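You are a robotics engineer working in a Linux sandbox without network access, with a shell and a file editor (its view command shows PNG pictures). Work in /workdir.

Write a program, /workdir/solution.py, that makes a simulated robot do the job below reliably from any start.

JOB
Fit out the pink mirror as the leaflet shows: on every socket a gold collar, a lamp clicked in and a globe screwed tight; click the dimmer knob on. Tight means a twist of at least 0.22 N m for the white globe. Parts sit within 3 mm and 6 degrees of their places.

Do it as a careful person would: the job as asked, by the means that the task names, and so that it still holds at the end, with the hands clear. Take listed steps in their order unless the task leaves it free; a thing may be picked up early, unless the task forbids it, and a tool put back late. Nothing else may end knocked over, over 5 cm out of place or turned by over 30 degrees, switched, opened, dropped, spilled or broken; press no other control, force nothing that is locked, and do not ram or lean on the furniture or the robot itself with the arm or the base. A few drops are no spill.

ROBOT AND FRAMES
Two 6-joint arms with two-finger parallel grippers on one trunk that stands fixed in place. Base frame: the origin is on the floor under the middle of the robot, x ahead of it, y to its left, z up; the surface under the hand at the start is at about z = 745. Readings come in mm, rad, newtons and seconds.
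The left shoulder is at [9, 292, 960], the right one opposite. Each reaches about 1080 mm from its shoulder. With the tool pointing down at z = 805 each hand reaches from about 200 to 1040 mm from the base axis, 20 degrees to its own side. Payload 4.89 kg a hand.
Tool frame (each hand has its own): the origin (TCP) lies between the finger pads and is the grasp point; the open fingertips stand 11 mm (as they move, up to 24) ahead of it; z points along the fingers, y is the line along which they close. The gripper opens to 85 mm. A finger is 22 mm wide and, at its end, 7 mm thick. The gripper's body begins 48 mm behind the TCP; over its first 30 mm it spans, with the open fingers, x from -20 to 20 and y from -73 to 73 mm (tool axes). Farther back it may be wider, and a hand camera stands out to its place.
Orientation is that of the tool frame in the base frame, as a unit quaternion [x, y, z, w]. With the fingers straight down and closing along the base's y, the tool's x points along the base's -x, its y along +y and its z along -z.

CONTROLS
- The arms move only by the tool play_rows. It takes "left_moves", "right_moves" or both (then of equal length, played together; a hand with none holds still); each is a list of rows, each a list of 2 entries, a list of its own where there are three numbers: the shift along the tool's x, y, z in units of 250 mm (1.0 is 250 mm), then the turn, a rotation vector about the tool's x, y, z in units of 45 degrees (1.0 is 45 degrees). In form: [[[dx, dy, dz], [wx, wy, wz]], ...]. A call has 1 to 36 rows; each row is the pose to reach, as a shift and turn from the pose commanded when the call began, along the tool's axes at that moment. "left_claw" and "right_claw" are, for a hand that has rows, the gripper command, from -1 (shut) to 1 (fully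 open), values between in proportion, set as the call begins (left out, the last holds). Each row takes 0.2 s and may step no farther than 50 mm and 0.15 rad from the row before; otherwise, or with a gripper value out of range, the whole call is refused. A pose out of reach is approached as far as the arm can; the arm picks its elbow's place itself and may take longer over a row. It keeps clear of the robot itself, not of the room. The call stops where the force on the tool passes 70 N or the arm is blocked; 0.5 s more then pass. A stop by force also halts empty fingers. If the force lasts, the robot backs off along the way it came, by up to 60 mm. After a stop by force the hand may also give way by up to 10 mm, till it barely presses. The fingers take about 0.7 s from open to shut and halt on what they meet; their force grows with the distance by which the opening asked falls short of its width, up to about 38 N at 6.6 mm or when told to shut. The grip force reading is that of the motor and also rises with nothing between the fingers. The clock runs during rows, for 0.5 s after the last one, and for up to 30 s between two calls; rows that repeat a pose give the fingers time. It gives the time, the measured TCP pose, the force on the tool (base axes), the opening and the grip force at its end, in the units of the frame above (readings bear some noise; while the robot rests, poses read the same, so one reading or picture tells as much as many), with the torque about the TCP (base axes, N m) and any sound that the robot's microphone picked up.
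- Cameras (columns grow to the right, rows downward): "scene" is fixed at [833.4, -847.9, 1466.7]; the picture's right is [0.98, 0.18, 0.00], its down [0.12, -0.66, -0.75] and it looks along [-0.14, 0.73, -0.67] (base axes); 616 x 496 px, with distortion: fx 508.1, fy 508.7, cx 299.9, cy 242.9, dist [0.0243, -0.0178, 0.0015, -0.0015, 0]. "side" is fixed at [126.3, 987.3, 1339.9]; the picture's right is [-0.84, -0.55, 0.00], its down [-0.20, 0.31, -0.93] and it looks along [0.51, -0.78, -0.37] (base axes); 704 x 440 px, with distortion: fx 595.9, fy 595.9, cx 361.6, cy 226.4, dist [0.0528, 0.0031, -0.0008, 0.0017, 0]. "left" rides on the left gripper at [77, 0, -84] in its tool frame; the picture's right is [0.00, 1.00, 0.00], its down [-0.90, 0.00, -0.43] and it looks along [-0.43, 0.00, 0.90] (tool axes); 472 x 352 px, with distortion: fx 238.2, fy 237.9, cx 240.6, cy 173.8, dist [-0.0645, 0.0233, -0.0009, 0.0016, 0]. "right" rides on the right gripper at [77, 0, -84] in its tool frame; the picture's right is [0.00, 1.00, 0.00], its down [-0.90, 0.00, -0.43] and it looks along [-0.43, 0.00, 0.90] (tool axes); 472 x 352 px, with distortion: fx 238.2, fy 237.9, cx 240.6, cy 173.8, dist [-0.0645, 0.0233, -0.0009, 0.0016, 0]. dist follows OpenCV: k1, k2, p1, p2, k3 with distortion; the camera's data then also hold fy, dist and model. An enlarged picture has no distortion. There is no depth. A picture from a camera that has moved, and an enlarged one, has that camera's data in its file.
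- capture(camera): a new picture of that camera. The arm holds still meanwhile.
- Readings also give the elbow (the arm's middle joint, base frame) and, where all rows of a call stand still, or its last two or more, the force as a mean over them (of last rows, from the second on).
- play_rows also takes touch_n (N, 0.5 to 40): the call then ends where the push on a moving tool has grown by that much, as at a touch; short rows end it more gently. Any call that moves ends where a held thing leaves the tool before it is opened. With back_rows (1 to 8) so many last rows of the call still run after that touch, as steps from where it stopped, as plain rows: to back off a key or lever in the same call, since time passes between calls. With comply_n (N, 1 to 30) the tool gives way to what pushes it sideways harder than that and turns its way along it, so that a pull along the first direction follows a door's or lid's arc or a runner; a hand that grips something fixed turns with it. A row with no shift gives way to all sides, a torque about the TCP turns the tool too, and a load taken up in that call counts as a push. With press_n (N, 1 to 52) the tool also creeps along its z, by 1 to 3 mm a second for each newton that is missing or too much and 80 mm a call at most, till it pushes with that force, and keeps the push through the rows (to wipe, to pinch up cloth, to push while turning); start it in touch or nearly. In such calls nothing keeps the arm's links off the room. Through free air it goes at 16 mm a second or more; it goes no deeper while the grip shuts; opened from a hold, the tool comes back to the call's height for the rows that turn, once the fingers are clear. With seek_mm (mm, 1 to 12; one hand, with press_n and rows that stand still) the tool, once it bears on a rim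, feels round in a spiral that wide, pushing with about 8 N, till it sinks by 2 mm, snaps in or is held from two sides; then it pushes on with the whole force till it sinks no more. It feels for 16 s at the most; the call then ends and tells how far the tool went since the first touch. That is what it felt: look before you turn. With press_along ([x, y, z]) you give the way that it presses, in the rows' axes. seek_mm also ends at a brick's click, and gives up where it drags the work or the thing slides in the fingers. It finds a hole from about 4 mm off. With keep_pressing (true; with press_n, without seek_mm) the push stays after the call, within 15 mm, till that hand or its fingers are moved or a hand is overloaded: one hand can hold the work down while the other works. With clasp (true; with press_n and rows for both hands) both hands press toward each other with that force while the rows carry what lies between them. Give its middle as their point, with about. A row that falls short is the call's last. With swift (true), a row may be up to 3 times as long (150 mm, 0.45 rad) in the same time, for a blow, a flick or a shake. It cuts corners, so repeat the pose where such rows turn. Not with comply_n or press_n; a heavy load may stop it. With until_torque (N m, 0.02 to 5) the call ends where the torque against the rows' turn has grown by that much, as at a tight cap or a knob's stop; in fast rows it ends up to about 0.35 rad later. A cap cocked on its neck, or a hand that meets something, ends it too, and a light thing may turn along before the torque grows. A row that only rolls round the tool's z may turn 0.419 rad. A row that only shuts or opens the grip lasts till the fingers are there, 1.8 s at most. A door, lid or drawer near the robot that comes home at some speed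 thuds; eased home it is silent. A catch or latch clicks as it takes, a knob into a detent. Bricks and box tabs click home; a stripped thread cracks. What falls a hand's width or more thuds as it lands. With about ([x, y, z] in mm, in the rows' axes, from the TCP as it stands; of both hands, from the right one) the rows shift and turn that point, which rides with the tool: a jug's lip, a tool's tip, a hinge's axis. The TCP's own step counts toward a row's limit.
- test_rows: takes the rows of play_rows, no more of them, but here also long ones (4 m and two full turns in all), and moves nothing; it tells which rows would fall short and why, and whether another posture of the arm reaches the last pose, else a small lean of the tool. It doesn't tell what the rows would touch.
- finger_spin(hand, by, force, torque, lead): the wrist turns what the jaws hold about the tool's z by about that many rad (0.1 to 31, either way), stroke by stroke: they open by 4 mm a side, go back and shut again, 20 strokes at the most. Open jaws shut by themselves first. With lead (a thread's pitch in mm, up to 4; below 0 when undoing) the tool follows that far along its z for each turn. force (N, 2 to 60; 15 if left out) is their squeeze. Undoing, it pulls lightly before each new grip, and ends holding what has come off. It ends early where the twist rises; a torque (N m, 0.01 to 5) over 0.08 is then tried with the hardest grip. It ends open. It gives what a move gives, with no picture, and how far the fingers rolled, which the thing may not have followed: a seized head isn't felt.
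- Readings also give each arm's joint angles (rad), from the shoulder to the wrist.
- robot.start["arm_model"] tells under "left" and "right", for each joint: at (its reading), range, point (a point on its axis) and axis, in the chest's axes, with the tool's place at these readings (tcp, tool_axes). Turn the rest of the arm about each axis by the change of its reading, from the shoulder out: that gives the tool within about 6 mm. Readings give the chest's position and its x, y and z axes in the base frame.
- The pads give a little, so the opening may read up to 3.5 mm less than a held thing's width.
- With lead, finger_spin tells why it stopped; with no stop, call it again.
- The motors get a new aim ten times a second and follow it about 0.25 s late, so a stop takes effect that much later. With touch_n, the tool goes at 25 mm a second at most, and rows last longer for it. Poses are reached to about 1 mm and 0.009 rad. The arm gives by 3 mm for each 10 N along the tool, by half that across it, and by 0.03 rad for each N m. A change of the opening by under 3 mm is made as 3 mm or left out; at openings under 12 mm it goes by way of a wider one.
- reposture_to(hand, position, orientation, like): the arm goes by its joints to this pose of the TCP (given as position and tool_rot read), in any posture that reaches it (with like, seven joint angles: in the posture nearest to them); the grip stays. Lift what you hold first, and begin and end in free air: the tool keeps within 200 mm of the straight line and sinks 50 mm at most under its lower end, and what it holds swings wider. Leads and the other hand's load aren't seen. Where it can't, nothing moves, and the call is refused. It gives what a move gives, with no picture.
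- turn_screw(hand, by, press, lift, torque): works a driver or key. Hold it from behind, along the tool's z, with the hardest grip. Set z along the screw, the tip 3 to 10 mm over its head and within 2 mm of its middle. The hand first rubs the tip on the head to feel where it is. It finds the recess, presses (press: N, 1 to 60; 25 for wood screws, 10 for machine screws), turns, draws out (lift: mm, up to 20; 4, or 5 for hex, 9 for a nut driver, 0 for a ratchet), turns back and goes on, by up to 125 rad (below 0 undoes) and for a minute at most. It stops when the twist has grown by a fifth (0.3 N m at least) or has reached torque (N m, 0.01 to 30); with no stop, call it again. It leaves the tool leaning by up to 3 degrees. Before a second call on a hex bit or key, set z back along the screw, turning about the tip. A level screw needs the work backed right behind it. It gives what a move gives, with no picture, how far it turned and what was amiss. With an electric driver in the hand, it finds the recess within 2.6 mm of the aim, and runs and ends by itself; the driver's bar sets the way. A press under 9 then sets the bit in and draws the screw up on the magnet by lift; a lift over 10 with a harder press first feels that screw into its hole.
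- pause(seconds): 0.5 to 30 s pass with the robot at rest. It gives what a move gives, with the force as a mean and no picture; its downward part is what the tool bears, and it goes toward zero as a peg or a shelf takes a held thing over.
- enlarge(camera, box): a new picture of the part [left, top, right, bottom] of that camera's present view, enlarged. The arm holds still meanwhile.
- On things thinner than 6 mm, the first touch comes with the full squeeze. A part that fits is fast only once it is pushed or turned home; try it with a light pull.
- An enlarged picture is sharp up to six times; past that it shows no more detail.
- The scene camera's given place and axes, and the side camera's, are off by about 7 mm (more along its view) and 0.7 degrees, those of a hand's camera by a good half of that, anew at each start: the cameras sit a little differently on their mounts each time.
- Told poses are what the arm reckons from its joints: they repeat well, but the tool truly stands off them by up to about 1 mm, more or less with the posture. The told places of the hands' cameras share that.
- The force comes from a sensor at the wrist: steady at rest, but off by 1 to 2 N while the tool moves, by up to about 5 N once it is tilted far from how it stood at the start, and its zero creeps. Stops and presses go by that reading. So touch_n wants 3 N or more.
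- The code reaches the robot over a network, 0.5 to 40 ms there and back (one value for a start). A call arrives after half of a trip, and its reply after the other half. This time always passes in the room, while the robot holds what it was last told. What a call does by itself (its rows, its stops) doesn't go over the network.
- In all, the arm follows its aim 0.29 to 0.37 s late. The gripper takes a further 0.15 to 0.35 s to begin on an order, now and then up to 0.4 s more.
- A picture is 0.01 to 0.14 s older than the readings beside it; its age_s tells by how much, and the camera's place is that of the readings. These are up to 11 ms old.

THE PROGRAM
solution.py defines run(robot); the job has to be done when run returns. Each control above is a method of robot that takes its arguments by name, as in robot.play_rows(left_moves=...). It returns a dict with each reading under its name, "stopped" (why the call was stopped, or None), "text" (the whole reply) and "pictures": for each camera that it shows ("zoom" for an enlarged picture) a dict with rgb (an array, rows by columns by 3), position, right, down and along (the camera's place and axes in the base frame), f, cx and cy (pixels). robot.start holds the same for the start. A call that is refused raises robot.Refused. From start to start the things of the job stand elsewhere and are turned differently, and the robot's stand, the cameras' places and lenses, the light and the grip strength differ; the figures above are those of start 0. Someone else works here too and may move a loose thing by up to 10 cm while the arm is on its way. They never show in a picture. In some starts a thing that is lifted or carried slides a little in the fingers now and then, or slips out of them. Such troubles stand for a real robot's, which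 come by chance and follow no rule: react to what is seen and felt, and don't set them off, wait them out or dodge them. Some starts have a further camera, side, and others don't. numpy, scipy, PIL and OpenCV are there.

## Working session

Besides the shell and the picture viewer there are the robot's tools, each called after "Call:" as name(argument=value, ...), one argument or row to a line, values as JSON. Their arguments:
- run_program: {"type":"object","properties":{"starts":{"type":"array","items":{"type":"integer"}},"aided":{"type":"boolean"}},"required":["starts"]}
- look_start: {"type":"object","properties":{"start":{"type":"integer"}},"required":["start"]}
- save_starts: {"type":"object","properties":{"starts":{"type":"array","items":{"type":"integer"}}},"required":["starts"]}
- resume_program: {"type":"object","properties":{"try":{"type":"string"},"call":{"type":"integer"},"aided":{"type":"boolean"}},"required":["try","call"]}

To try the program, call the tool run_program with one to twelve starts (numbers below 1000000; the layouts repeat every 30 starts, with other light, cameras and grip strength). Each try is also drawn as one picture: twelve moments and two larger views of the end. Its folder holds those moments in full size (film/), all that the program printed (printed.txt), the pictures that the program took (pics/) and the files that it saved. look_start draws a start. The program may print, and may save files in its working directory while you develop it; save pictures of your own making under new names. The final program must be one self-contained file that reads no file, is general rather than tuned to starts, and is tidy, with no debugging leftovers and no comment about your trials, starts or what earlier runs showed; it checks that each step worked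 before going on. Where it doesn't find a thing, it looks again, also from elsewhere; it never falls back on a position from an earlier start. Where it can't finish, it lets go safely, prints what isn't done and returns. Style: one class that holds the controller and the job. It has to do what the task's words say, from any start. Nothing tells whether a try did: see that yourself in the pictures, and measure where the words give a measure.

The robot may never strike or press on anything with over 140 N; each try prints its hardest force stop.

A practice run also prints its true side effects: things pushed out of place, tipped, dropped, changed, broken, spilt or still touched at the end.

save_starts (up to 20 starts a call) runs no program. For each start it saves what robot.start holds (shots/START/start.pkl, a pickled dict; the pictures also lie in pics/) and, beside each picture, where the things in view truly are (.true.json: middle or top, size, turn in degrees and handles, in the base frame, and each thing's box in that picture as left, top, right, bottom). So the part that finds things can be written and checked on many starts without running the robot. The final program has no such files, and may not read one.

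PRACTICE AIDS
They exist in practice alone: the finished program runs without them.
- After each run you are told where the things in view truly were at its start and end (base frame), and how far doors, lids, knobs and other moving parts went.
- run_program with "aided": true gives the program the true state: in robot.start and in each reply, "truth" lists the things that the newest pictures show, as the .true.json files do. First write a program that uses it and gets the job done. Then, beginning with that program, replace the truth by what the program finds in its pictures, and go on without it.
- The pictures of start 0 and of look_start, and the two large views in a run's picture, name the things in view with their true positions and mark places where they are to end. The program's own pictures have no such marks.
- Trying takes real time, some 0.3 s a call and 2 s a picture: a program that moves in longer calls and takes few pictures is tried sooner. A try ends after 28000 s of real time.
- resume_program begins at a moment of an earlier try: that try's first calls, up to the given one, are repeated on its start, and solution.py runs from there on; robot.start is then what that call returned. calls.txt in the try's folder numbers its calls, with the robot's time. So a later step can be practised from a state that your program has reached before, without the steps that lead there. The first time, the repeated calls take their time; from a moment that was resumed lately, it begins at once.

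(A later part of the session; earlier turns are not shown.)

```bash
cd /workdir && cat src/b_work.py | tail -n +421; cat src/c_run.py; cat src/dev.py
```

```text
        return seen.quality > 0.28 and apart(seen.p, middle) < 2.5

    def forget(self, kind, place):
        """Count a place as vacant again."""
        self.fitted[kind].discard(place)
        self.unsure[kind].discard(place)

    def seat_collar(self, hand, place):
        """Lower a collar round a socket, and tell whether it went down."""
        middle = self.line_up(hand, place)
        if self.lower(hand, 5) > 4:
            self.press(hand, 8, seek_mm=4)
            if self.lower(hand, 5) > 4:
                return False
        self.let_go(hand)
        if not self.is_on(hand, "collar", middle):
            raise RuntimeError("the collar does not sit on its socket")
        self.fitted["collar"].add(place)
        return True

    def click_in(self, hand, place):
        """Press a lamp or the knob home. If no click is heard, try it with a light pull.

        A lamp that stands on the rim would tip under the push, so it feels for its slot first.
        """
        self.line_up(hand, place)
        on_rim = self.lower(hand, 2) > 4 and self.held[hand].kind == "lamp"
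        clicked = (not on_rim and self.press(hand, 25)) or self.press(hand, 30, seek_mm=4)
        if not clicked:
            start = self.pose(hand).p
            clicked = (self.short_of_home(hand) < 2.5 and self.feel(hand, start + UP * 7, 1)
                       and self.pose(hand).p[2] < start[2] + 2)
        if clicked:
            self.fitted[self.held[hand].kind].add(place)
            self.let_go(hand)
        return clicked

    def press_lamp(self, hand, place):
        """Press a lamp that may have popped out with the shut fingers, if it still stands."""
        try:
            middle = self.hover(hand, place, LAMP_ON_SOCKET)
        except RuntimeError:
            self.forget("lamp", place)
            raise
        top = Record(p=middle + UP * (LAMP_HEIGHT + fingertip(0)), R=self.aim[hand].R)
        self.move(hand, shifted(top, UP * 15), opening=0, rest=4)
        if not self.feel(hand, top.p - UP * 6, 3):
            raise RuntimeError("the lamp was not felt where it was seen")
        self.press(hand, 25)
        self.back_off(hand)
        self.unsure["lamp"].discard(place)

    def set_globe_on(self, hand, place):
        """Lower a globe onto its thread and screw it down; tell whether it found the thread."""
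        middle = self.line_up(hand, place)
        if self.lower(hand, 5) > 9:
            self.press(hand, 8, seek_mm=4)
            if self.lower(hand, 2) > 9:
                return False
        if place in self.unsure["lamp"]:
            raise RuntimeError("the lamp under the globe may have popped out")
        self.held[hand] = None
        self.fitted["globe"].add(place)
        self.unsure["globe"].add(place)
        self.screw_tight(hand, place, middle)
        return True

    def wrist_room(self, hand):
        """How far the wrist can still roll clockwise, as seen from above."""
        return WRIST - self.arms[hand].sense * self.now[hand + "_joint angles"][6]

    def roll(self, hand, by, step, rest=0, **options):
        """Roll the tool clockwise about its own axis, following the thread."""
        count = int(abs(by) / step) + 1
        poses = [compose(self.aim[hand], Record(p=UP * PITCH * turn / (2 * np.pi), R=spin(turn)))
                 for turn in np.arange(1, count + 1) * by / count]
        return self.play(hand, poses + poses[-1:] * rest, **options)

    def wind_back(self, hand):
        self.roll(hand, self.wrist_room(hand) - 2 * WRIST, 0.415)

    def regrip(self, hand, middle, squeeze):
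        """Open, wind back and close again, upright and centred; tell whether a globe is felt."""
        self.set_grip(hand, 56)
        self.move(hand, Record(p=at_height(middle, self.level + HOME["globe"] + 42),
                               R=frame(-UP, self.aim[hand].R[:, 0])))
        self.wind_back(hand)
        self.set_grip(hand, 44 - squeeze)
        return 41 < self.width(hand) < 48

    def tighten(self, hand):
        """Turn on in small steps, and tell whether the globe withstood the twist that is wanted."""
        twist = 0.0
        for _ in range(10):
            if self.wrist_room(hand) < 0:
                break
            reply = self.roll(hand, 0.1 if 0 < twist < 0.2 else 0.05, 0.04, rest=1)
            twist = reply[hand + "_torque"][2]
            if twist > TIGHT:
                return True
        return False

    def screw_tight(self, hand, place, middle):
        """Screw down a globe that sits on its socket. A light grip bounds the twist on it.

        A globe that binds before it can be down is eased back once.
        """
        squeeze, tight, eased = 5.5, False, False
        for stroke in range(9):
            if not self.regrip(hand, middle, squeeze):
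                self.forget("globe", place)
                raise RuntimeError("the globe is not on its socket")
            step = 0.415 if stroke < 3 else 0.2
            binds = self.roll(hand, self.wrist_room(hand), step, until_torque=0.2)["stopped"]
            if binds and stroke < 2 and not eased:
                self.wind_back(hand)
                eased = True
            elif binds and self.tighten(hand):
                tight = True
                break
            squeeze += 1.5 * (stroke > 2)
        self.let_go(hand)
        if not (tight and self.is_on(hand, "globe", middle)):
            raise RuntimeError("the globe is not screwed home")
        self.unsure["globe"].discard(place)

    def retighten(self, hand, place):
        middle = self.hover(hand, place, SHAPES["globe"], HOME["globe"] + 2 - SOCKET_TOP)
        self.screw_tight(hand, place, middle)

    def install(self, hand, place):
        """Put the held part on its place. If it won't go, lift it, measure it and try again."""
        kind = self.held[hand].kind
        put_on = {"collar": self.seat_collar, "globe": self.set_globe_on}.get(kind, self.click_in)
        for _ in range(3):
            if put_on(hand, place):
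                return
            self.mishaps += 1
            self.move(hand, shifted(self.aim[hand], UP * 45))
            if kind in ("lamp", "globe"):
                self.show(hand)
        raise RuntimeError(f"the {kind} did not go home")

    # ------------------------------------------------------------ the job

    def pull_mirror(self, far):
        """Draw the mirror 20 mm nearer, by the socket opposite a place that is out of reach."""
        self.pulls += 1
        tops = [self.post(place).p for place in range(6)]
        away = self.outward(nearer_hand(self.post(far).p), self.post(far).p)
        top = min(tops, key=lambda top: unit(top - self.mirror.p) @ away)
        hand = nearer_hand(top)
        self.travel(hand, Record(p=top + UP * 65, R=self.downward(hand, top)), 70)
        if self.feel(hand, top + UP * 15):
            raise RuntimeError("the fingers met something beside the socket")
        self.set_grip(hand, 0)
        self.slide(hand, unit((top - self.mirror.p) * [1, 1, 0]) * 21, 2, touch_n=35)
        self.let_go(hand, 60)
        self.relocate_mirror(hand)

    def fit_one(self, kind):
        """Make fast or fit one more part of a kind, or move one to where it can be fitted from."""
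        places = self.vacant(kind)
        for place in places + list(self.unsure[kind]):
            hands = [hand for hand in HANDS if self.serves(hand, place)]
            if not hands and self.pulls < 2:
                self.pull_mirror(place)
                return
            if hands and place in self.unsure[kind]:
                (self.press_lamp if kind == "lamp" else self.retighten)(hands[0], place)
                return
        if not any(thing.failures < 3 for thing in self.loose(kind)):
            self.search(kind, self.mirror.p)
        if not self.loose(kind):
            raise RuntimeError(f"no {kind} was found")
        grip = self.choose(self.loose(kind), places)
        wanted = grip.thing
        wanted.failures += 1
        there = [thing for thing in self.close_up(grip.hand, wanted)
                 if thing.kind == kind and apart(thing.core, wanted.core) < 30]
        if not there:
            raise RuntimeError(f"the {kind} is no longer there")
        grip = self.choose(there, places)
        if (grip.cost > CLASH or wanted.failures % 3 == 0) and self.nudge(grip.hand, grip.thing):
            return
        self.pick(grip)
        if grip.place is None:
            self.set_down(grip.hand)
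            return
        if grip.use == "pass":
            self.hand_over(grip.hand)
        elif kind in ("lamp", "globe"):
            self.show(grip.hand)
        self.install(grip.fitter, grip.place)

    def free_hands(self):
        """Set down or release what the hands still hold, and draw them back."""
        for hand in sorted(HANDS, key=lambda hand: self.held[hand] is not None):
            self.aim[hand] = self.pose(hand)
            if self.width(hand) < 6:
                self.held[hand] = None
            if self.held[hand]:
                try:
                    self.set_down(hand)
                except RuntimeError as trouble:
                    print(f"Letting go: {trouble}")
                    self.let_go(hand)
            elif self.width(hand) > 6 and self.now[hand + "_gripper_force"] > 3:
                self.let_go(hand)
            elif self.aim[hand].p[2] < self.level + TRAVEL + 20:
                self.back_off(hand)

    def attempt(self, step, *arguments):
        """Take a step, and tell whether it went without a mishap."""
        try:
            step(*arguments)
            return True
        except (RuntimeError, ValueError, self.robot.Refused) as trouble:
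            print(f"Mishap: {trouble}")
            self.mishaps += 1
            return False

    def unfinished(self):
        """The kinds of part that are not all fitted and fast, in the leaflet's order."""
        return [kind for kind in PLACES if self.vacant(kind) or self.unsure[kind]]

    def fit_all(self):
        """Work through the leaflet until all is done or one kind has taken too many steps."""
        steps_left = {kind: 4 * len(places) + 10 for kind, places in PLACES.items()}
        while self.unfinished() and steps_left[self.unfinished()[0]]:
            kind = self.unfinished()[0]
            steps_left[kind] -= 1
            if not self.attempt(self.fit_one, kind):
                near = min((self.pose(hand).p for hand in HANDS), key=lambda p: abs(p[1]))
                self.attempt(self.free_hands)
                if len(self.loose(kind)) < len(self.vacant(kind)):
                    self.attempt(self.search, kind, near)

    def work(self):
        """Do the whole job, draw both hands clear and tell how it went."""
        for _ in range(3):
            if self.attempt(self.prepare):
                self.fit_all()
                break
            self.attempt(self.free_hands)
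        for hand in HANDS:
            self.attempt(self.park, hand)
        for kind in self.unfinished():
            print(f"Not done: {len(self.vacant(kind))} {kind}(s) still to fit, "
                  f"{len(self.unsure[kind])} not known to be fast.")
        if not self.unfinished():
            print("The mirror is fitted out.")


def run(robot):
    MirrorFitter(robot).work()


# ================================================================ DEV ONLY
import pickle, time, copy, sys, os, glob, traceback
np.set_printoptions(precision=1, suppress=True, linewidth=200)
LOG = open('log.txt', 'w', buffering=1)
class Spy:
    def __init__(s, robot):
        s.r = robot; s.start = robot.start; s.Refused = robot.Refused; s.n = 0; s.t = robot.start['t']; s.real = 0; s.truth = robot.start.get('truth')
    def __getattr__(s, name):
        def f(**kw):
            t0 = time.time(); r = getattr(s.r, name)(**kw); s.n += 1; s.real += time.time() - t0
            s.t = r.get('t', s.t); s.truth = r.get('truth', s.truth)
            if name not in ('enlarge', 'capture'):
                h = 'left' if 'left_moves' in kw or kw.get('hand') == 'left' else 'right'
                extra = [l for l in r['text'].split('\n') if l != r['stopped'] and not l.startswith(('t:', 'stops so far', 'left_', 'right_', 'chest', 'left joints', 'right joints'))]
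                fr = sys._getframe(1); st = []
                while fr and fr.f_code.co_name not in ('fit_one', 'run', 'work', 'g'):
                    if fr.f_code.co_name not in ('call', 'play', 'g', 'move', 'slide'): st.append(fr.f_code.co_name)
                    fr = fr.f_back
                opts = ' '.join('%s=%s' % (k.replace('left_', '').replace('right_', ''), round(v, 2) if isinstance(v, float) else v) for k, v in kw.items() if 'moves' not in k and k != 'press_along')
                LOG.write('  #%d t%.1f r%.1f %s %s n%d %s p%s F%s T%s w%s/%.0f q%.2f %s %s\n' % (s.n, s.t, time.time() - t0, '<'.join(st[:2]), h[0], len(kw.get(h + '_moves', [])), opts, r[h + '_position'], r[h + '_wrist_force'], r[h + '_torque'][2], r[h + '_width'], r[h + '_gripper_force'], r[h + '_joint angles'][6], (r['stopped'] or '')[:75].replace('stopped in ', '').replace(' hand): the', ')'), extra or ''))
            return r
        return f
os.makedirs('dbg', exist_ok=True); os.makedirs('ck', exist_ok=True)
_fit = fit; SPY = []; NF = [0]
def slim(v):
    return dict(jpg=cv2.imencode('.jpg', v.picture['rgb'], [cv2.IMWRITE_JPEG_QUALITY, 97, cv2.IMWRITE_JPEG_SAMPLING_FACTOR, cv2.IMWRITE_JPEG_SAMPLING_FACTOR_444])[1], eye=v.eye, axes=v.axes, focus=v.focus, centre=v.centre, white=v.white, clear=cv2.imencode('.png', v.clear)[1])
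_develop = develop
def develop(view, white):
    view.white = white; return _develop(view, white)
def fit(shape, views, p, R, reaches, *hold):
    r = _fit(shape, views, p, R, reaches, *hold); who = sys._getframe(1).f_code.co_name
    def dump(who=who):
        name = [k for k, v in dict(SHAPES, BLADED_LAMP=BLADED_LAMP, SOCKET=SOCKET, LAMP_ON_SOCKET=LAMP_ON_SOCKET, SHAFT=SHAFT, GLASS=GLASS).items() if v is shape]; name = (name + [k for k, v in UNTINTED.items() if v is shape] + ['?'])[0]
        NF[0] += 1; p0 = np.reshape(p, (-1, 3)).mean(0); R0 = np.reshape(R, (-1, 3, 3))[0]
        LOG.write('  FIT%d %s %s q%.2f d%s tilt%.1f\n' % (NF[0], who, name, r.quality, r.p - p0, np.degrees(angle(r.R[:, 2], R0[:, 2]))))
        pickle.dump(dict(who=who, name=name, views=[slim(v) for v in views], p=p, R=R, reaches=reaches, hold=hold, r=r), open('dbg/%d.pkl' % NF[0], 'wb'))
    if who == '<genexpr>': LAST[id(r)] = (r, dump)
    elif who not in ('recognise', 'resting', 'adjust_camera', 'find_mirror'): dump()
    return r
LAST = {}
def tilt(R): return np.degrees(angle(R[:, 2], UP))
class Dev(MirrorFitter):
    def note(s, *a): LOG.write('@t%.0f r%.0f ' % (s.robot.t, time.time() - s.T0) + ' '.join(map(str, a)) + '\n')
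    def save(s):
        pickle.dump({k: v for k, v in vars(s).items() if k not in ('robot', 'T0')}, open('ck/%.1f.pkl' % s.now['t'], 'wb'))
    def take_stock(s, views, centre, half):
        new = super().take_stock(views, centre, half); NF[0] += 1
        pickle.dump(dict(who='stock', views=[slim(v) for v in views], centre=centre, half=half, things=new, level=s.level, mat=s.mat, mirror=s.mirror, fitted=s.fitted), open('dbg/%d.pkl' % NF[0], 'wb'))
        LOG.write('  STOCK%d ' % NF[0] + '; '.join('%s%s %.0f q%.2f' % (t.kind[0], t.core.round().astype(int), tilt(t.R), t.quality) for t in new) + '\n')
        return new
    def fit_all(s):
        try: return super().fit_all()
        except InterruptedError: s.note('GIVING UP'); return False
    def fit_one(s, kind):
        if s.mishaps > 11: raise InterruptedError
        s.save(); s.note('fit_one', kind, 'vacant', s.vacant(kind), 'known', len(s.loose(kind)), 'ck %.1f' % s.now['t'])
        super().fit_one(kind)
    def pick(s, g):
        s.note('pick', g.thing.kind, g.thing.core, 'tilt %.0f' % tilt(g.thing.R), g.hand, g.use, 'cost %.1f lean %.0f open %.0f' % (g.cost, 180 - tilt(g.R), g.opening), 'place', g.place); super().pick(g); s.inhand(g.hand)
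    def nudge(s, h, t):
        c = t.core.copy(); s.note('nudge', h, t.kind, c); r = super().nudge(h, t); s.note('nudged', r, t.core - c); return r
    def inhand(s, h): s.note('held', h, s.held[h].p, 'axis', (s.held[h].R[:, 2] * 57.3), 'blade %.0f' % np.degrees(bearing(s.held[h].R[:, 0])))
    def gauge_for_fitting(s, h): super().gauge_for_fitting(h); s.inhand(h)
    def update_held(s, h, seen):
        if id(seen) in LAST: LAST[id(seen)][1]('gauge')
        LAST.clear(); super().update_held(h, seen)
    def has_slid(s, h):
        r = super().has_slid(h); s.inhand(h)
        if r: s.note('SLID')
        return r
    def attempt(s, step, *a):
        def g():
            try: step(*a)
            except Exception as e: s.note('TROUBLE', type(e).__name__, e); raise
        return super().attempt(g)
    def line_up(s, h, place):
        m = super().line_up(h, place); s.note('middle', m, 'off', m - s.post(place).p); return m
    def short_of_home(s, h):
        d = super().short_of_home(h); LOG.write('  short %.1f\n' % d); return d
    def install(s, h, place):
        s.save(); s.note('install', h, place, 'ck %.1f' % s.now['t']); super().install(h, place); s.note('DONE')
    def calibrate(s, h):
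        super().calibrate(h); s.note('cal', h, s.arms[h].mount[:3], np.degrees(s.arms[h].mount[3:]), s.level, s.mirror.p, np.degrees(bearing(s.mirror.R[:, 0])))
def make(robot, src=None):
    spy = Spy(robot)
    if src is None: j = Dev(spy)
    else:
        j = Dev.__new__(Dev); j.robot = spy
        f = min(glob.glob(f'/workdir/runs/{src}/ck/*.pkl'), key=lambda f: abs(float(os.path.basename(f)[:-4]) - robot.start['t']))
        j.nudges = []; j.unsure = {k: set() for k in PLACES}; print('resume', f, robot.start['t']); vars(j).update(pickle.load(open(f, 'rb')))
    j.T0 = time.time(); return j
```

```bash
cd /workdir && head -300 src/a_head.py
```

```text
"""Fit out the pink vanity mirror: six collars, six lamps, six globes, then the knob.

Things are found by fitting their known outlines to pictures from the hand cameras. A part that
stands is picked from above and fitted by the same hand. One that lies is picked by one hand and
passed to the other, which then holds it along its axis. One that is out of reach, or lies
awkwardly, is first set down on a free spot.

Lengths are in mm and angles in rad. A pose is a record of a place p and a matrix of axes R.
"""
from functools import lru_cache
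from types import SimpleNamespace as Record

import cv2
import numpy as np
from scipy import ndimage
from scipy.optimize import least_squares
from scipy.spatial.transform import Rotation

HANDS = ("left", "right")
OTHER = {"left": "right", "right": "left"}
SIDE = {"left": 1.0, "right": -1.0}
UP = np.array([0.0, 0.0, 1.0])
BACK = np.array([-1.0, 0.0, 0.0])

# Heights over the top of the mat.
TABLE, FACE, SOCKET_TOP, TRAVEL = -9.0, 30.0, 50.0, 156.0
# In the mirror's axes: the tops of the six sockets and of the dimmer's shaft.
POSTS = np.array([(x, y, SOCKET_TOP) for x in (78, 0, -78) for y in (115, -115)] + [(-86, 0, 42)])
# The posts that each kind of part goes on, in the leaflet's order.
PLACES = {"collar": range(6), "lamp": range(6), "globe": range(6), "knob": [6]}
# The height of each part's origin when it is just clear of its place, and when it is home.
CLEAR = {"collar": 54.0, "lamp": 61.0, "globe": 82.0, "knob": 46.0}
HOME = {"collar": 30.0, "lamp": 50.0, "globe": 39.3, "knob": 31.0}
LAMP_HEIGHT = 27.0
PITCH = 2.0  # of the globes' thread, which is three turns long
TIGHT = 0.35  # N m, safely over the 0.22 that is asked for
WRIST = 2.85  # how far the wrist is rolled to either side
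CLASH = 24.0  # a grip that costs more than this would touch something
ELBOW_ROOM = 415.0  # a hand takes nothing that lies nearer than this to the other arm's foot


# ---------------------------------------------------------------- geometry

def unit(v):
    v = np.asarray(v, float)
    return v / np.maximum(np.linalg.norm(v, axis=-1, keepdims=True), 1e-9)


def rot(vector):
    return Rotation.from_rotvec(vector).as_matrix()


def rotvec(matrix):
    return Rotation.from_matrix(matrix).as_rotvec()


def spin(by):
    return rot(UP * by)


def angle(a, b):
    return np.arccos(np.clip(unit(a) @ unit(b), -1, 1))


def swing(a, b):
    """The shortest rotation vector that takes direction a to direction b."""
    return unit(np.cross(a, b)) * angle(a, b)


def frame(z, x):
    """Axes with this z, and with x as near to the given one as can be."""
    z = unit(z)
    y = unit(np.cross(z, x))
    return np.column_stack([np.cross(y, z), y, z])


def heading(yaw):
    return np.stack([np.cos(yaw), np.sin(yaw), 0 * yaw], -1)


def bearing(v):
    return np.arctan2(v[1], v[0])


def wrapped(turn, period):
    """The smallest turn that differs from this one by whole periods."""
    return (turn + period / 2) % period - period / 2


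def apart(a, b):
    """Distance as seen from above."""
    return np.linalg.norm(np.asarray(a)[..., :2] - np.asarray(b)[..., :2], axis=-1)


def at_height(point, height):
    return np.r_[point[:2], height]


def turns(count):
    return np.arange(count) * 2 * np.pi / count


def circle(radius, height, count):
    return heading(turns(count)) * radius + UP * height


def lattice(xs, ys, z=0.0):
    x, y = np.meshgrid(xs, ys, indexing="ij")
    return np.stack([x, y, np.full(x.shape, z)], -1).astype(float)


def square(half, count):
    return lattice(*[np.linspace(-half, half, count)] * 2)


def placed(pose, local):
    """A point given in the axes of a pose, in the axes that the pose is given in."""
    return pose.p + local @ pose.R.T


def compose(outer, inner):
    return Record(p=placed(outer, inner.p), R=outer.R @ inner.R)


def relative(outer, pose):
    return Record(p=(pose.p - outer.p) @ outer.R, R=outer.R.T @ pose.R)


def shifted(pose, by):
    return Record(p=pose.p + by, R=pose.R)


def altered(record, **changes):
    return Record(**{**vars(record), **changes})


def within(points, plate, margin=0.0):
    """Whether the points lie over a rectangular plate (p, R, half sizes)."""
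    local = (points - plate.p) @ plate.R
    return (np.abs(local[..., :2]) < plate.half + margin).all(-1)


# ---------------------------------------------------------------- shapes

def rectangle(x0, x1, y0, y1, z):
    corners = [(x0, y0, z), (x1, y0, z), (x1, y1, z), (x0, y1, z)]
    return list(zip(corners, corners[1:] + corners[:1]))


def model(gap, rings=(), drums=(), ball=None, block=None, lines=(), bore=0.0, core=0.0, tint=None,
          **facts):
    """A rigid shape round its z axis, with sample points this gap apart on its edges.

    rings are (height, radius), drums (bottom, top, radius), ball (height, radius), block
    (bottom, top, half length, half width) and lines pairs of end points.
    """
    lines = list(lines)
    if block:
        low, high, a, b = block
        bottom, top = rectangle(-a, a, -b, b, low), rectangle(-a, a, -b, b, high)
        lines += bottom + top + [(u[0], v[0]) for u, v in zip(bottom, top)]
    points, tangents = [np.zeros((0, 3))], [np.zeros((0, 3))]
    for height, radius in rings:
        ring = circle(radius, height, int(2 * np.pi * radius / gap))
        points.append(ring)
        tangents.append(unit(np.cross(UP, ring)))
    for start, end in np.array(lines, float):
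        count = int(2 * np.linalg.norm(end - start) / gap) + 1
        points.append(start + np.outer((np.arange(count) + 0.5) / count, end - start))
        tangents.append(np.tile(unit(end - start), (count, 1)))
    walls = [(height, radius, side) for low, high, radius in drums
             for height in np.arange(low + gap / 4, high, gap / 2) for side in (1, -1)]
    return Record(points=np.vstack(points), tangents=np.vstack(tangents), drums=drums, ball=ball,
                  walls=np.reshape(walls, (-1, 3)), block=block, bore=bore, core=core, tint=tint,
                  **facts)


def inside(shape, points, slack):
    """Whether the points lie deeper than the slack inside a shape."""
    x, y, height = np.moveaxis(points, -1, 0)
    radius = np.hypot(x, y)
    hit = np.zeros(height.shape, bool)
    for low, high, outer in shape.drums:
        hit |= ((height > low + slack) & (height < high - slack) & (radius < outer - slack)
                & (radius >= shape.bore))
    if shape.ball:
        hit |= np.hypot(radius, height - shape.ball[0]) < shape.ball[1] - slack
    if shape.block:
        low, high, a, b = shape.block
        hit |= ((height > low + slack) & (height < high - slack) & (np.abs(x) < a - slack)
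                & (np.abs(y) < b - slack))
    return hit


def outline(shape, eyes):
    """Edge points, their tangents and which of them show, for each eye in the shape's axes."""
    height, radius, side = shape.walls.T
    across = np.maximum(np.hypot(eyes[:, :1], eyes[:, 1:2]), radius)
    grazing = heading(np.arctan2(eyes[:, 1:2], eyes[:, :1]) + side * np.arccos(radius / across))
    points = [np.tile(shape.points, (len(eyes), 1, 1)),
              grazing * radius[:, None] + UP * height[:, None]]
    tangents = [np.tile(shape.tangents, (len(eyes), 1, 1)), 0 * grazing + UP]
    steps, slack = np.array([0, 1, 2.5, 5, 8, 12, 18, 26]), 0.15
    if shape.ball:
        centre, radius = UP * shape.ball[0], shape.ball[1]
        sight = eyes[:, None] - centre
        sine = radius / np.linalg.norm(sight, axis=-1, keepdims=True)
        sight = unit(sight)
        u = unit(np.cross(sight, [0.8, 0.55, 0.25]))
        spokes = np.cos(turns(48))[:, None] * u + np.sin(turns(48))[:, None] * np.cross(sight, u)
        points.append(centre + radius * (spokes * np.sqrt(1 - sine ** 2) + sight * sine))
        tangents.append(np.cross(sight, spokes))
        slack = slack - 0.08 * steps  # an edge that barely shows behind the ball is no use
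    points = np.concatenate(points, 1)
    sight_lines = points[:, :, None] + unit(eyes[:, None] - points)[:, :, None] * steps[:, None]
    return points, np.concatenate(tangents, 1), ~inside(shape, sight_lines, slack).any(-1)


def skin(shape):
    """Points all over a shape's surface."""
    drums, parts = list(shape.drums), []
    if shape.ball:
        centre, radius = shape.ball
        drums += [(centre + radius * np.cos(a), centre + radius * np.cos(a), radius * np.sin(a))
                  for a in np.arange(0.05, np.pi, 1.2 / radius)]
    for low, high, radius in drums:
        parts += [circle(radius, z, int(6 * radius) + 1) for z in np.arange(low, high + 0.5)]
        parts += [circle(r, z, int(6 * r) + 1) for z in (low, high) if high > low
                  for r in np.arange(shape.bore, radius)]
    if shape.block:
        _, high, a, b = shape.block
        parts.append(lattice(np.arange(-a, a + 0.5), np.arange(-b, b + 0.5), high).reshape(-1, 3))
    return np.vstack(parts)


# A part's origin is the middle of the face that it sits on. core is the height of the point by
# which it is spotted, spots are points that show its tint, and poses are the ways that it rests
# as (tilt of its axis in degrees, number of headings to try, height of the core). The odd poses
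# can only be told from two views. The holders are the blocks in which the lamps come.
LAMP_BODY = dict(rings=[(0, 7.5), (10, 7.5), (25.2, 6.8), (LAMP_HEIGHT, 5)],
                 drums=[(0, 10, 7.5), (10, 25.2, 6.8)], core=18.0, spots=circle(4, 23, 6))
SHAPES = {
    "collar": model(3.0, rings=[(9, 20.5), (9, 12.7), (0, 20.5)], drums=[(0, 9, 20.5)], bore=11.5,
                    core=6.0, tint="gold", spots=circle(16.5, 9, 10),
                    poses=[(0, 1, 6)], odd_poses=[(20, 8, 7)]),
    "lamp": model(2.0, **LAMP_BODY, tint="yellow", poses=[(93, 16, 7), (0, 1, 30)],
                  odd_poses=[(120, 12, 7), (65, 12, 12)]),
    "globe": model(3.0, rings=[(0, 15.3), (0, 11.5)], drums=[(0, 15, 15.3)], ball=(30.5, 22.5),
                   core=30.5, tint="white", spots=circle(10, 30.5, 6),
                   poses=[(82, 18, 22), (0, 1, 30.5)]),
    "knob": model(2.5, rings=[(0, 12.5), (15.8, 12.5), (16.8, 11.5)], drums=[(0, 15.8, 12.5)],
                  core=8.0, tint="black", spots=circle(7, 8, 6),
                  poses=[(0, 1, 8), (28, 12, 9)], odd_poses=[(90, 12, 12.5)]),
    "holder": model(4.0, block=(0, 12, 9, 11), core=10.0, tint="brown",
                    spots=lattice([-7, 7], [-9, 0, 9], 12).reshape(-1, 3), poses=[(0, 4, 10)]),
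}
# Close to the fingers, shadows and highlights spoil a part's tint.
UNTINTED = {kind: altered(shape, tint=None) for kind, shape in SHAPES.items()}
BALL = model(3.0, ball=(30.5, 22.5), core=30.5)
BLADED_LAMP = model(2.0, **LAMP_BODY, block=(-8, 0, 5, 1.4))
SOCKET = model(1.5, rings=[(0, 9.8), (-1, 10.7)], drums=[(-8, -1, 10.7)], tint="white",
               lines=2 * rectangle(-1.92, 1.92, -5.4, 5.4, 0), spots=circle(7.5, 0, 8))
LAMP_ON_SOCKET = model(2.0, rings=LAMP_BODY["rings"] + [(0, 9.8), (-1, 10.7)],
                       drums=LAMP_BODY["drums"] + [(-8, -1, 10.7)], core=10.0, tint="yellow",
                       spots=LAMP_BODY["spots"])
SHAFT = model(0.8, rings=[(0, 2), (-1, 3), (-12, 3)], drums=[(-12, -1, 3)])
GLASS = model(12.0, lines=rectangle(-58, 100, -82, 82, FACE + 2))

SKINS = {kind: skin(shape) for kind, shape in SHAPES.items()}
SKINS["lamp"] = np.vstack([SKINS["lamp"]] + [circle(4, -depth, 20) for depth in range(9)])
STUMP = skin(model(2.0, drums=[(-1, 0, 11)]))
STANDING = {"collar": 0.1, "lamp": 0.4, "knob": 0.15}  # seen tilts that mean upright
RADIUS = {"collar": 20.5, "lamp": 7.5, "globe": 22.5, "knob": 12.5, "holder": 10.0}


def core_of(pose, shape):
    return placed(pose, UP * shape.core)


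def overlap(a, b):
    """Whether two finds lie so near each other that they must be the same thing."""
    if {a.kind, b.kind} == {"lamp", "holder"}:
        return False
    return any(apart(one.core, point) < RADIUS[other.kind] + 2 for one, other in ((a, b), (b, a))
               for point in (other.core, 0.4 * other.core + 0.6 * other.p))


# ---------------------------------------------------------------- grips

def nearer_hand(point):
    return "left" if point[1] > 0 else "right"


def fingertip(width):
    """How far the fingertips stand ahead of the TCP at this opening."""
    return np.interp(width, [15, 30, 45, 60, 85], [24.3, 23.6, 22.1, 19.0, 10.9])


def finger_corners(width, side):
    profile = ((-0.7, 0.5), (8, 0.5), (15, -6), (-0.7, -50), (15, -50))
```

```bash
cd /workdir && tail -n +301 src/a_head.py
```

```text
    return np.array([(x, side * (width / 2 + y), fingertip(width) + z)
                     for x in (-11.5, 11.5) for y, z in profile])


@lru_cache(maxsize=None)
def hand_outline(width, opening):
    """Points on the side of the hand that leads, as it shuts from an opening to a width.

    They lie too close together for a standing lamp to pass between them.
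    """
    tip, pad, link = fingertip(width), np.linspace(-11, 11, 7), np.linspace(-14, 14, 4)
    parts = [lattice(pad, np.linspace(width / 2 + 1, opening / 2 + 7.5, 6), tip),
             lattice(pad, opening / 2 + np.array([4, 10.5, 14]), fingertip(opening) - 5),
             lattice([-11, 11], opening / 2 + np.array([0, 7, 14]), tip - 20),
             lattice(link, opening / 2 + np.array([18, 25, 33]), tip - 40),
             lattice(link, [opening / 2 + 41], -32),
             lattice(np.linspace(-20, 20, 5), np.linspace(5, 73, 8), -48),
             lattice(np.r_[-58:-27:10, 55:106:10], [5, 14, 24], -60),
             lattice([-60, 0, 60], [0, 60], -150)]
    half = np.vstack([points.reshape(-1, 3) for points in parts])
    return np.vstack([half, half * [1, -1, 1]])


def ways_to_grip(kind, axis):
    """Every grip worth weighing for a part whose axis points this way.

    A grip's use is "fit" if the part can go onto the mirror as held, "pass" if the other hand can
    take it over along its axis, and "shift" if it only serves to move the part elsewhere. Its
    offset leads from the part's origin to the TCP.
    """
    grips = []

    def add(use, R, point, width, depths, cost):
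        """Add grips whose fingertips go these depths past a point of the part."""
        lean = np.degrees(angle(R[:, 2], -UP))
        for shallower, depth in enumerate(depths):
            for play, tightness in ((13, 0), (6, 2)):
                grips.append(Record(use=use, R=R, width=width, opening=width + play,
                                    offset=point + R[:, 2] * (depth - fingertip(width)),
                                    cost=cost + 0.06 * lean + 2 * shallower ** 2 + tightness))

    leans = [rot([0, lean, 0]) for lean in np.radians([0, 12, -12, 24, -24, 36, -36])]
    if axis[2] > 0.75:
        width, depths = {"collar": (41, (-1.3, -3, -4.5)), "knob": (25, (-3, -6, -9)),
                         "lamp": (13.5, (-13,)), "globe": (44, (-17.8,))}[kind]
        height = max(0, -depths[0] - 3)
        for direction in heading(turns(24)):
            add("fit", frame(-axis, direction), 0 * axis, width, depths, 0)
            for lean in leans[:5]:
                R = frame(-UP, direction) @ lean
                if abs(R[:, 1] @ axis) < 0.15 and kind != "lamp":
                    add("shift", R, axis * height, width, np.add(depths, height), 1)
        return grips
    width, depths, heights, skews = {
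        "collar": (41, (8, 4), (4.5,), (0,)), "knob": (25, (10, 6), (-5, 8), (0,)),
        "lamp": (15, (6.2, 4.7, 3.4), (0, 6, 12, 20, 27, -5), (0, 10, -10)),
        "globe": (44, (14, 9, 5), (30.5,), (0, 12, -12, 24, -24, 35, -35))}[kind]
    for skew in skews:
        for way in (-1, 1):
            for lean in leans:
                R = spin(np.radians(skew)) @ frame(-UP, way * axis) @ lean
                spread = np.degrees(angle(R[:, 2], -axis))
                passes = kind != "collar" and way < 0 and 80 < spread < 122 and abs(skew) < 30
                for height in heights:
                    add("pass" if passes and height == heights[0] else "shift", R, axis * height,
                        width, depths, 0.06 * abs(skew) + 0.08 * abs(spread - 94))
    if kind == "lamp" and abs(axis[2]) < 0.3:
        for way in (-1, 1):
            R = frame(-UP, way * np.cross(UP, axis))
            for aside in (0, 6, -6):
                add("shift", R, axis * 9.5 + R[:, 0] * aside, 35, depths[:2], 3 + abs(aside) / 6)
    return grips


# ---------------------------------------------------------------- pictures

def place_camera(picture, mount):
    """The camera of a picture, corrected for how it sits on its mount (shift and turn)."""
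    u, _, vt = np.linalg.svd(np.column_stack([picture[k] for k in ("right", "down", "along")]))
    return Record(eye=np.asarray(picture["position"]) + u @ vt @ mount[:3],
                  axes=u @ vt @ rot(mount[3:]), focus=picture["f"],
                  centre=np.array([picture["cx"], picture["cy"]]), picture=picture)


def table_colour(picture):
    """The colour of the plain, light surfaces that fill most of a wide picture."""
    rgb = picture["rgb"].reshape(-1, 3) + 1.0
    light = rgb[rgb.sum(1) > np.median(rgb.sum(1))]
    return np.median(light / light[:, 1:2], 0) * np.median(light[:, 1])


def develop(view, white):
    """Add to a view the masks of its tints and its edge field (doubled-angle gradient)."""
    blur = np.interp(view.focus, [400, 1400], [0.9, 1.3])
    rgb = cv2.GaussianBlur((view.picture["rgb"] / white).astype(np.float32), (0, 0), blur)
    total = rgb.sum(-1) + 0.1
    red, yellow = (rgb[..., 0] - rgb[..., 1]) / total, (rgb[..., 1] - rgb[..., 2]) / total
    masks = dict(gold=(yellow > 0.12) | ((yellow > 0.04) & (total > 3.8)),
                 yellow=yellow > 0.19,
                 brown=(yellow > 0.04) & (yellow < 0.15) & (red > 0.03) & (total < 3.8),
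                 pink=(red > 0.05) & (yellow < 0.03),
                 blue=red + yellow < -0.08,
                 white=(np.abs(red) < 0.04) & (np.abs(yellow) < 0.045) & (total > 1.2),
                 black=(red + yellow > -0.1) & (yellow < 0.05) & (red < 0.04) & (total < 1.7))
    view.tints = {name: mask.astype(np.float32) for name, mask in masks.items()}
    gx, gy = (cv2.Sobel(np.sqrt(rgb), cv2.CV_32F, *order) for order in ((1, 0), (0, 1)))
    noise = 8 * np.median((gx * gx + gy * gy).sum(-1)) + 0.003
    view.edges = np.dstack([(gx * gx - gy * gy).sum(-1), (2 * gx * gy).sum(-1)]) / noise
    view.clear = np.pad(np.ones(np.subtract(total.shape, 6), np.uint8), 3)
    return view


def project(view, points):
    local = (points - view.eye) @ view.axes
    return local[..., :2] / np.maximum(local[..., 2:], 1.0) * view.focus + view.centre


def sample(image, pixels, kind=cv2.INTER_LINEAR):
    grid = pixels.reshape(len(pixels), -1, 2).astype(np.float32)
    return cv2.remap(image, grid, None, kind).reshape(pixels.shape[:-1] + image.shape[2:])


def shows(view, points):
    """Whether the points lie in the picture and are not masked out."""
    return sample(view.clear, project(view, points), cv2.INTER_NEAREST) > 0


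def mask_out(view, corners):
    """Rule out the part of a view that the body with these corners covers."""
    if ((corners - view.eye) @ view.axes[:, 2] > 20).all():
        cv2.fillConvexPoly(view.clear, cv2.convexHull(project(view, corners).astype(np.int32)), 0)


def mosaic(views, points, tint):
    """The share of the views in which each point has this tint."""
    shown = [shows(view, points) for view in views]
    tinted = [sample(view.tints[tint], project(view, points)) for view in views]
    return (np.multiply(tinted, shown).sum(0) / np.maximum(sum(shown), 1)).astype(np.float32)


def edge_evidence(view, pixels, along, kind=cv2.INTER_LINEAR):
    """0 to 1: how clearly an edge runs through the pixels in the direction along."""
    field = sample(view.edges, pixels, kind)
    x, y = np.moveaxis(unit(along), -1, 0)
    energy = 2 * (field[..., 0] * (y * y - x * x) - field[..., 1] * 2 * x * y)
    energy = np.maximum(energy - np.hypot(field[..., 0], field[..., 1]), 0)
    return energy / (energy + 1)


def roundness(view, centres, radius):
    """How much of the outline of a ball at each centre the picture shows."""
    sight = unit(centres - view.eye)[:, :, None]
    u = unit(np.cross(sight, [1, 0, 0]))
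    spokes = np.cos(turns(20))[:, None] * u + np.sin(turns(20))[:, None] * np.cross(sight, u)
    rim = centres[:, :, None] + spokes * radius
    along = project(view, rim + np.cross(sight, spokes)) - project(view, rim)
    return np.max([edge_evidence(view, project(view, rim + spokes * slack), along)
                   for slack in (-1.2, 0, 1.2)], 0).mean(-1)


def spot(kind, view, ground, step):
    """Points of a lattice over the ground at which a thing of this kind seems to lie."""
    shape = SHAPES[kind]
    points = ground + UP * shape.poses[0][2]
    tint = mosaic([view], points, shape.tint)
    radius = apart(square(12 * step, 25), UP)
    inner, outer, needed = {"collar": (12, 20, 0.55), "lamp": (0, 5.5, 0.45), "globe": (0, 16, 0.8),
                            "knob": (0, 10, 0.8), "holder": (0, 9, 0.55)}[kind]
    patch = (radius >= inner) & (radius <= outer)
    response = cv2.filter2D(tint, -1, patch / patch.sum(), borderType=cv2.BORDER_CONSTANT)
    likely = response > needed
    if kind == "globe":
        response = roundness(view, points, shape.ball[1])
        likely &= response > 0.3
    response = ndimage.gaussian_filter(response, 0.6 if kind == "globe" else 1.5)
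    peaks = likely & (response == ndimage.maximum_filter(response, int(1.6 * outer / step) | 1))
    return points[peaks][np.argsort(-response[peaks])]


def scatter(pose, shifts, rotations=((0, 0, 0),), pivot=0.0):
    """Guesses round a pose: every shift with every turn about the point at this height."""
    pivots = np.repeat(placed(pose, UP * pivot) + np.reshape(shifts, (-1, 3)), len(rotations), 0)
    axes = np.tile(rot(rotations) @ pose.R, (np.size(shifts) // 3, 1, 1))
    return pivots - axes[:, :, 2] * pivot, axes


def guesses(shape, poses, locate):
    """Guesses for these ways to rest; locate gives the core's place from its height."""
    places, axes = [], []
    for tilt, count, height in poses:
        for yaw in turns(count) / (2 if shape.block else 1):
            axes.append(spin(yaw) @ rot([0, np.radians(tilt), 0]))
            places.append(locate(height) - axes[-1][:, 2] * shape.core)
    return np.array(places), np.array(axes)


def edges_near(shape, view, p, R, steps):
    """For each pose and outline point: the edges that lie these steps across the outline, how
    the point moves across it as the pose shifts and turns, and whether the view shows it."""
    local, tangent, visible = outline(shape, np.einsum("bij,bi->bj", R, view.eye - p))
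    arm, tangent = local @ R.transpose(0, 2, 1), tangent @ R.transpose(0, 2, 1)
    points = arm + p[:, None]
    normal = unit(np.cross(tangent, points - view.eye))
    pixels = project(view, points)[:, :, None]
    along = project(view, points + tangent)[:, :, None] - pixels
    across = project(view, points + normal)[:, :, None] - pixels
    evidence = edge_evidence(view, pixels + across * steps[:, None], along, cv2.INTER_CUBIC)
    middle = evidence[..., 1:-1]
    crest = (middle >= evidence[..., :-2]) & (middle > evidence[..., 2:])
    seen = visible & shows(view, points)
    jacobian = np.concatenate([normal, np.cross(arm, normal)], -1)
    return middle * crest * seen[..., None], jacobian, seen


FLAT = (0.02, 0.02, 1e4, 1e7, 1e7, 2)  # a hold that keeps a thing level and at its height


def fit(shape, views, p, R, reaches, hold=(0.02, 0.02, 0.02, 2, 2, 2)):
    """Pull guessed poses onto the pictures' edges and return the best, with its quality (0 to 1).

    reaches are the search widths of the rounds, each of which keeps the best third of the
    guesses; hold is how stiffly each guess keeps its place along and about x, y and z.
    """
    moved = np.zeros((len(p), 6))
    for reach in reaches:
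        pixel = min(np.linalg.norm(p[0] - view.eye) / view.focus for view in views)
        reach = max(reach, 2 * pixel)
        steps = np.linspace(-reach, reach, 2 * int(np.clip(reach / pixel, 7, 20)) + 1)
        per_view = [edges_near(shape, view, p, R, steps) for view in views]
        peaks, jacobian, seen = (np.concatenate(each, 1) for each in zip(*per_view))
        change = np.zeros((len(p), 6, 1))
        for width in (0.6, 0.45, 0.35, 0.3):
            pull = peaks * np.exp(-0.5 * ((steps[1:-1] - jacobian @ change) / (width * reach)) ** 2)
            target = (pull @ steps[1:-1] / (pull.sum(-1) + 1e-6))[..., None]
            weighted = (jacobian * pull.max(-1, keepdims=True)).transpose(0, 2, 1)
            change = np.linalg.solve(weighted @ jacobian + np.diag(hold),
                                     weighted @ target - (moved * hold)[..., None])
        moved = moved + change[..., 0]
        p, R = p + change[:, :3, 0], rot(change[:, 3:, 0]) @ R
        quality = pull.max(-1).sum(1) / np.maximum(seen.sum(1), 20)
        if shape.tint:
            spots = p[:, None] + shape.spots @ R.transpose(0, 2, 1)
            quality *= np.minimum(1, 0.2 + mosaic(views, spots, shape.tint).mean(1))
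        best = np.argsort(-(quality - 0.25) * seen.sum(1))[:len(p) // 3 + 1]
        p, R, moved, quality = p[best], R[best], moved[best], quality[best]
    return Record(p=p[0], R=R[0], quality=quality[0])


def closure(shape, views, pose):
    """How well the weaker sides of a fitted outline show, from 0 to 1."""
    sums, counts = np.zeros(8), np.zeros(8)
    for view in views:
        eye = (view.eye - pose.p) @ pose.R
        local, tangent, visible = (each[0] for each in outline(shape, eye[None]))
        points = placed(pose, local)
        pixels, keep = project(view, points), visible & shows(view, points)
        along = project(view, points + tangent @ pose.R.T) - pixels
        across = unit(along[:, ::-1] * [1, -1])
        evidence = np.max([edge_evidence(view, pixels + across * slack, along)
                           for slack in (-1, 0, 1)], 0)
        spokes = pixels - project(view, core_of(pose, shape))
        sectors = np.floor(bearing(spokes.T) * 4 / np.pi).astype(int) % 8
        sums += np.bincount(sectors[keep], evidence[keep], 8)
        counts += np.bincount(sectors[keep], minlength=8)
    return np.sort(sums / np.maximum(counts, 1))[1:5].mean()
```

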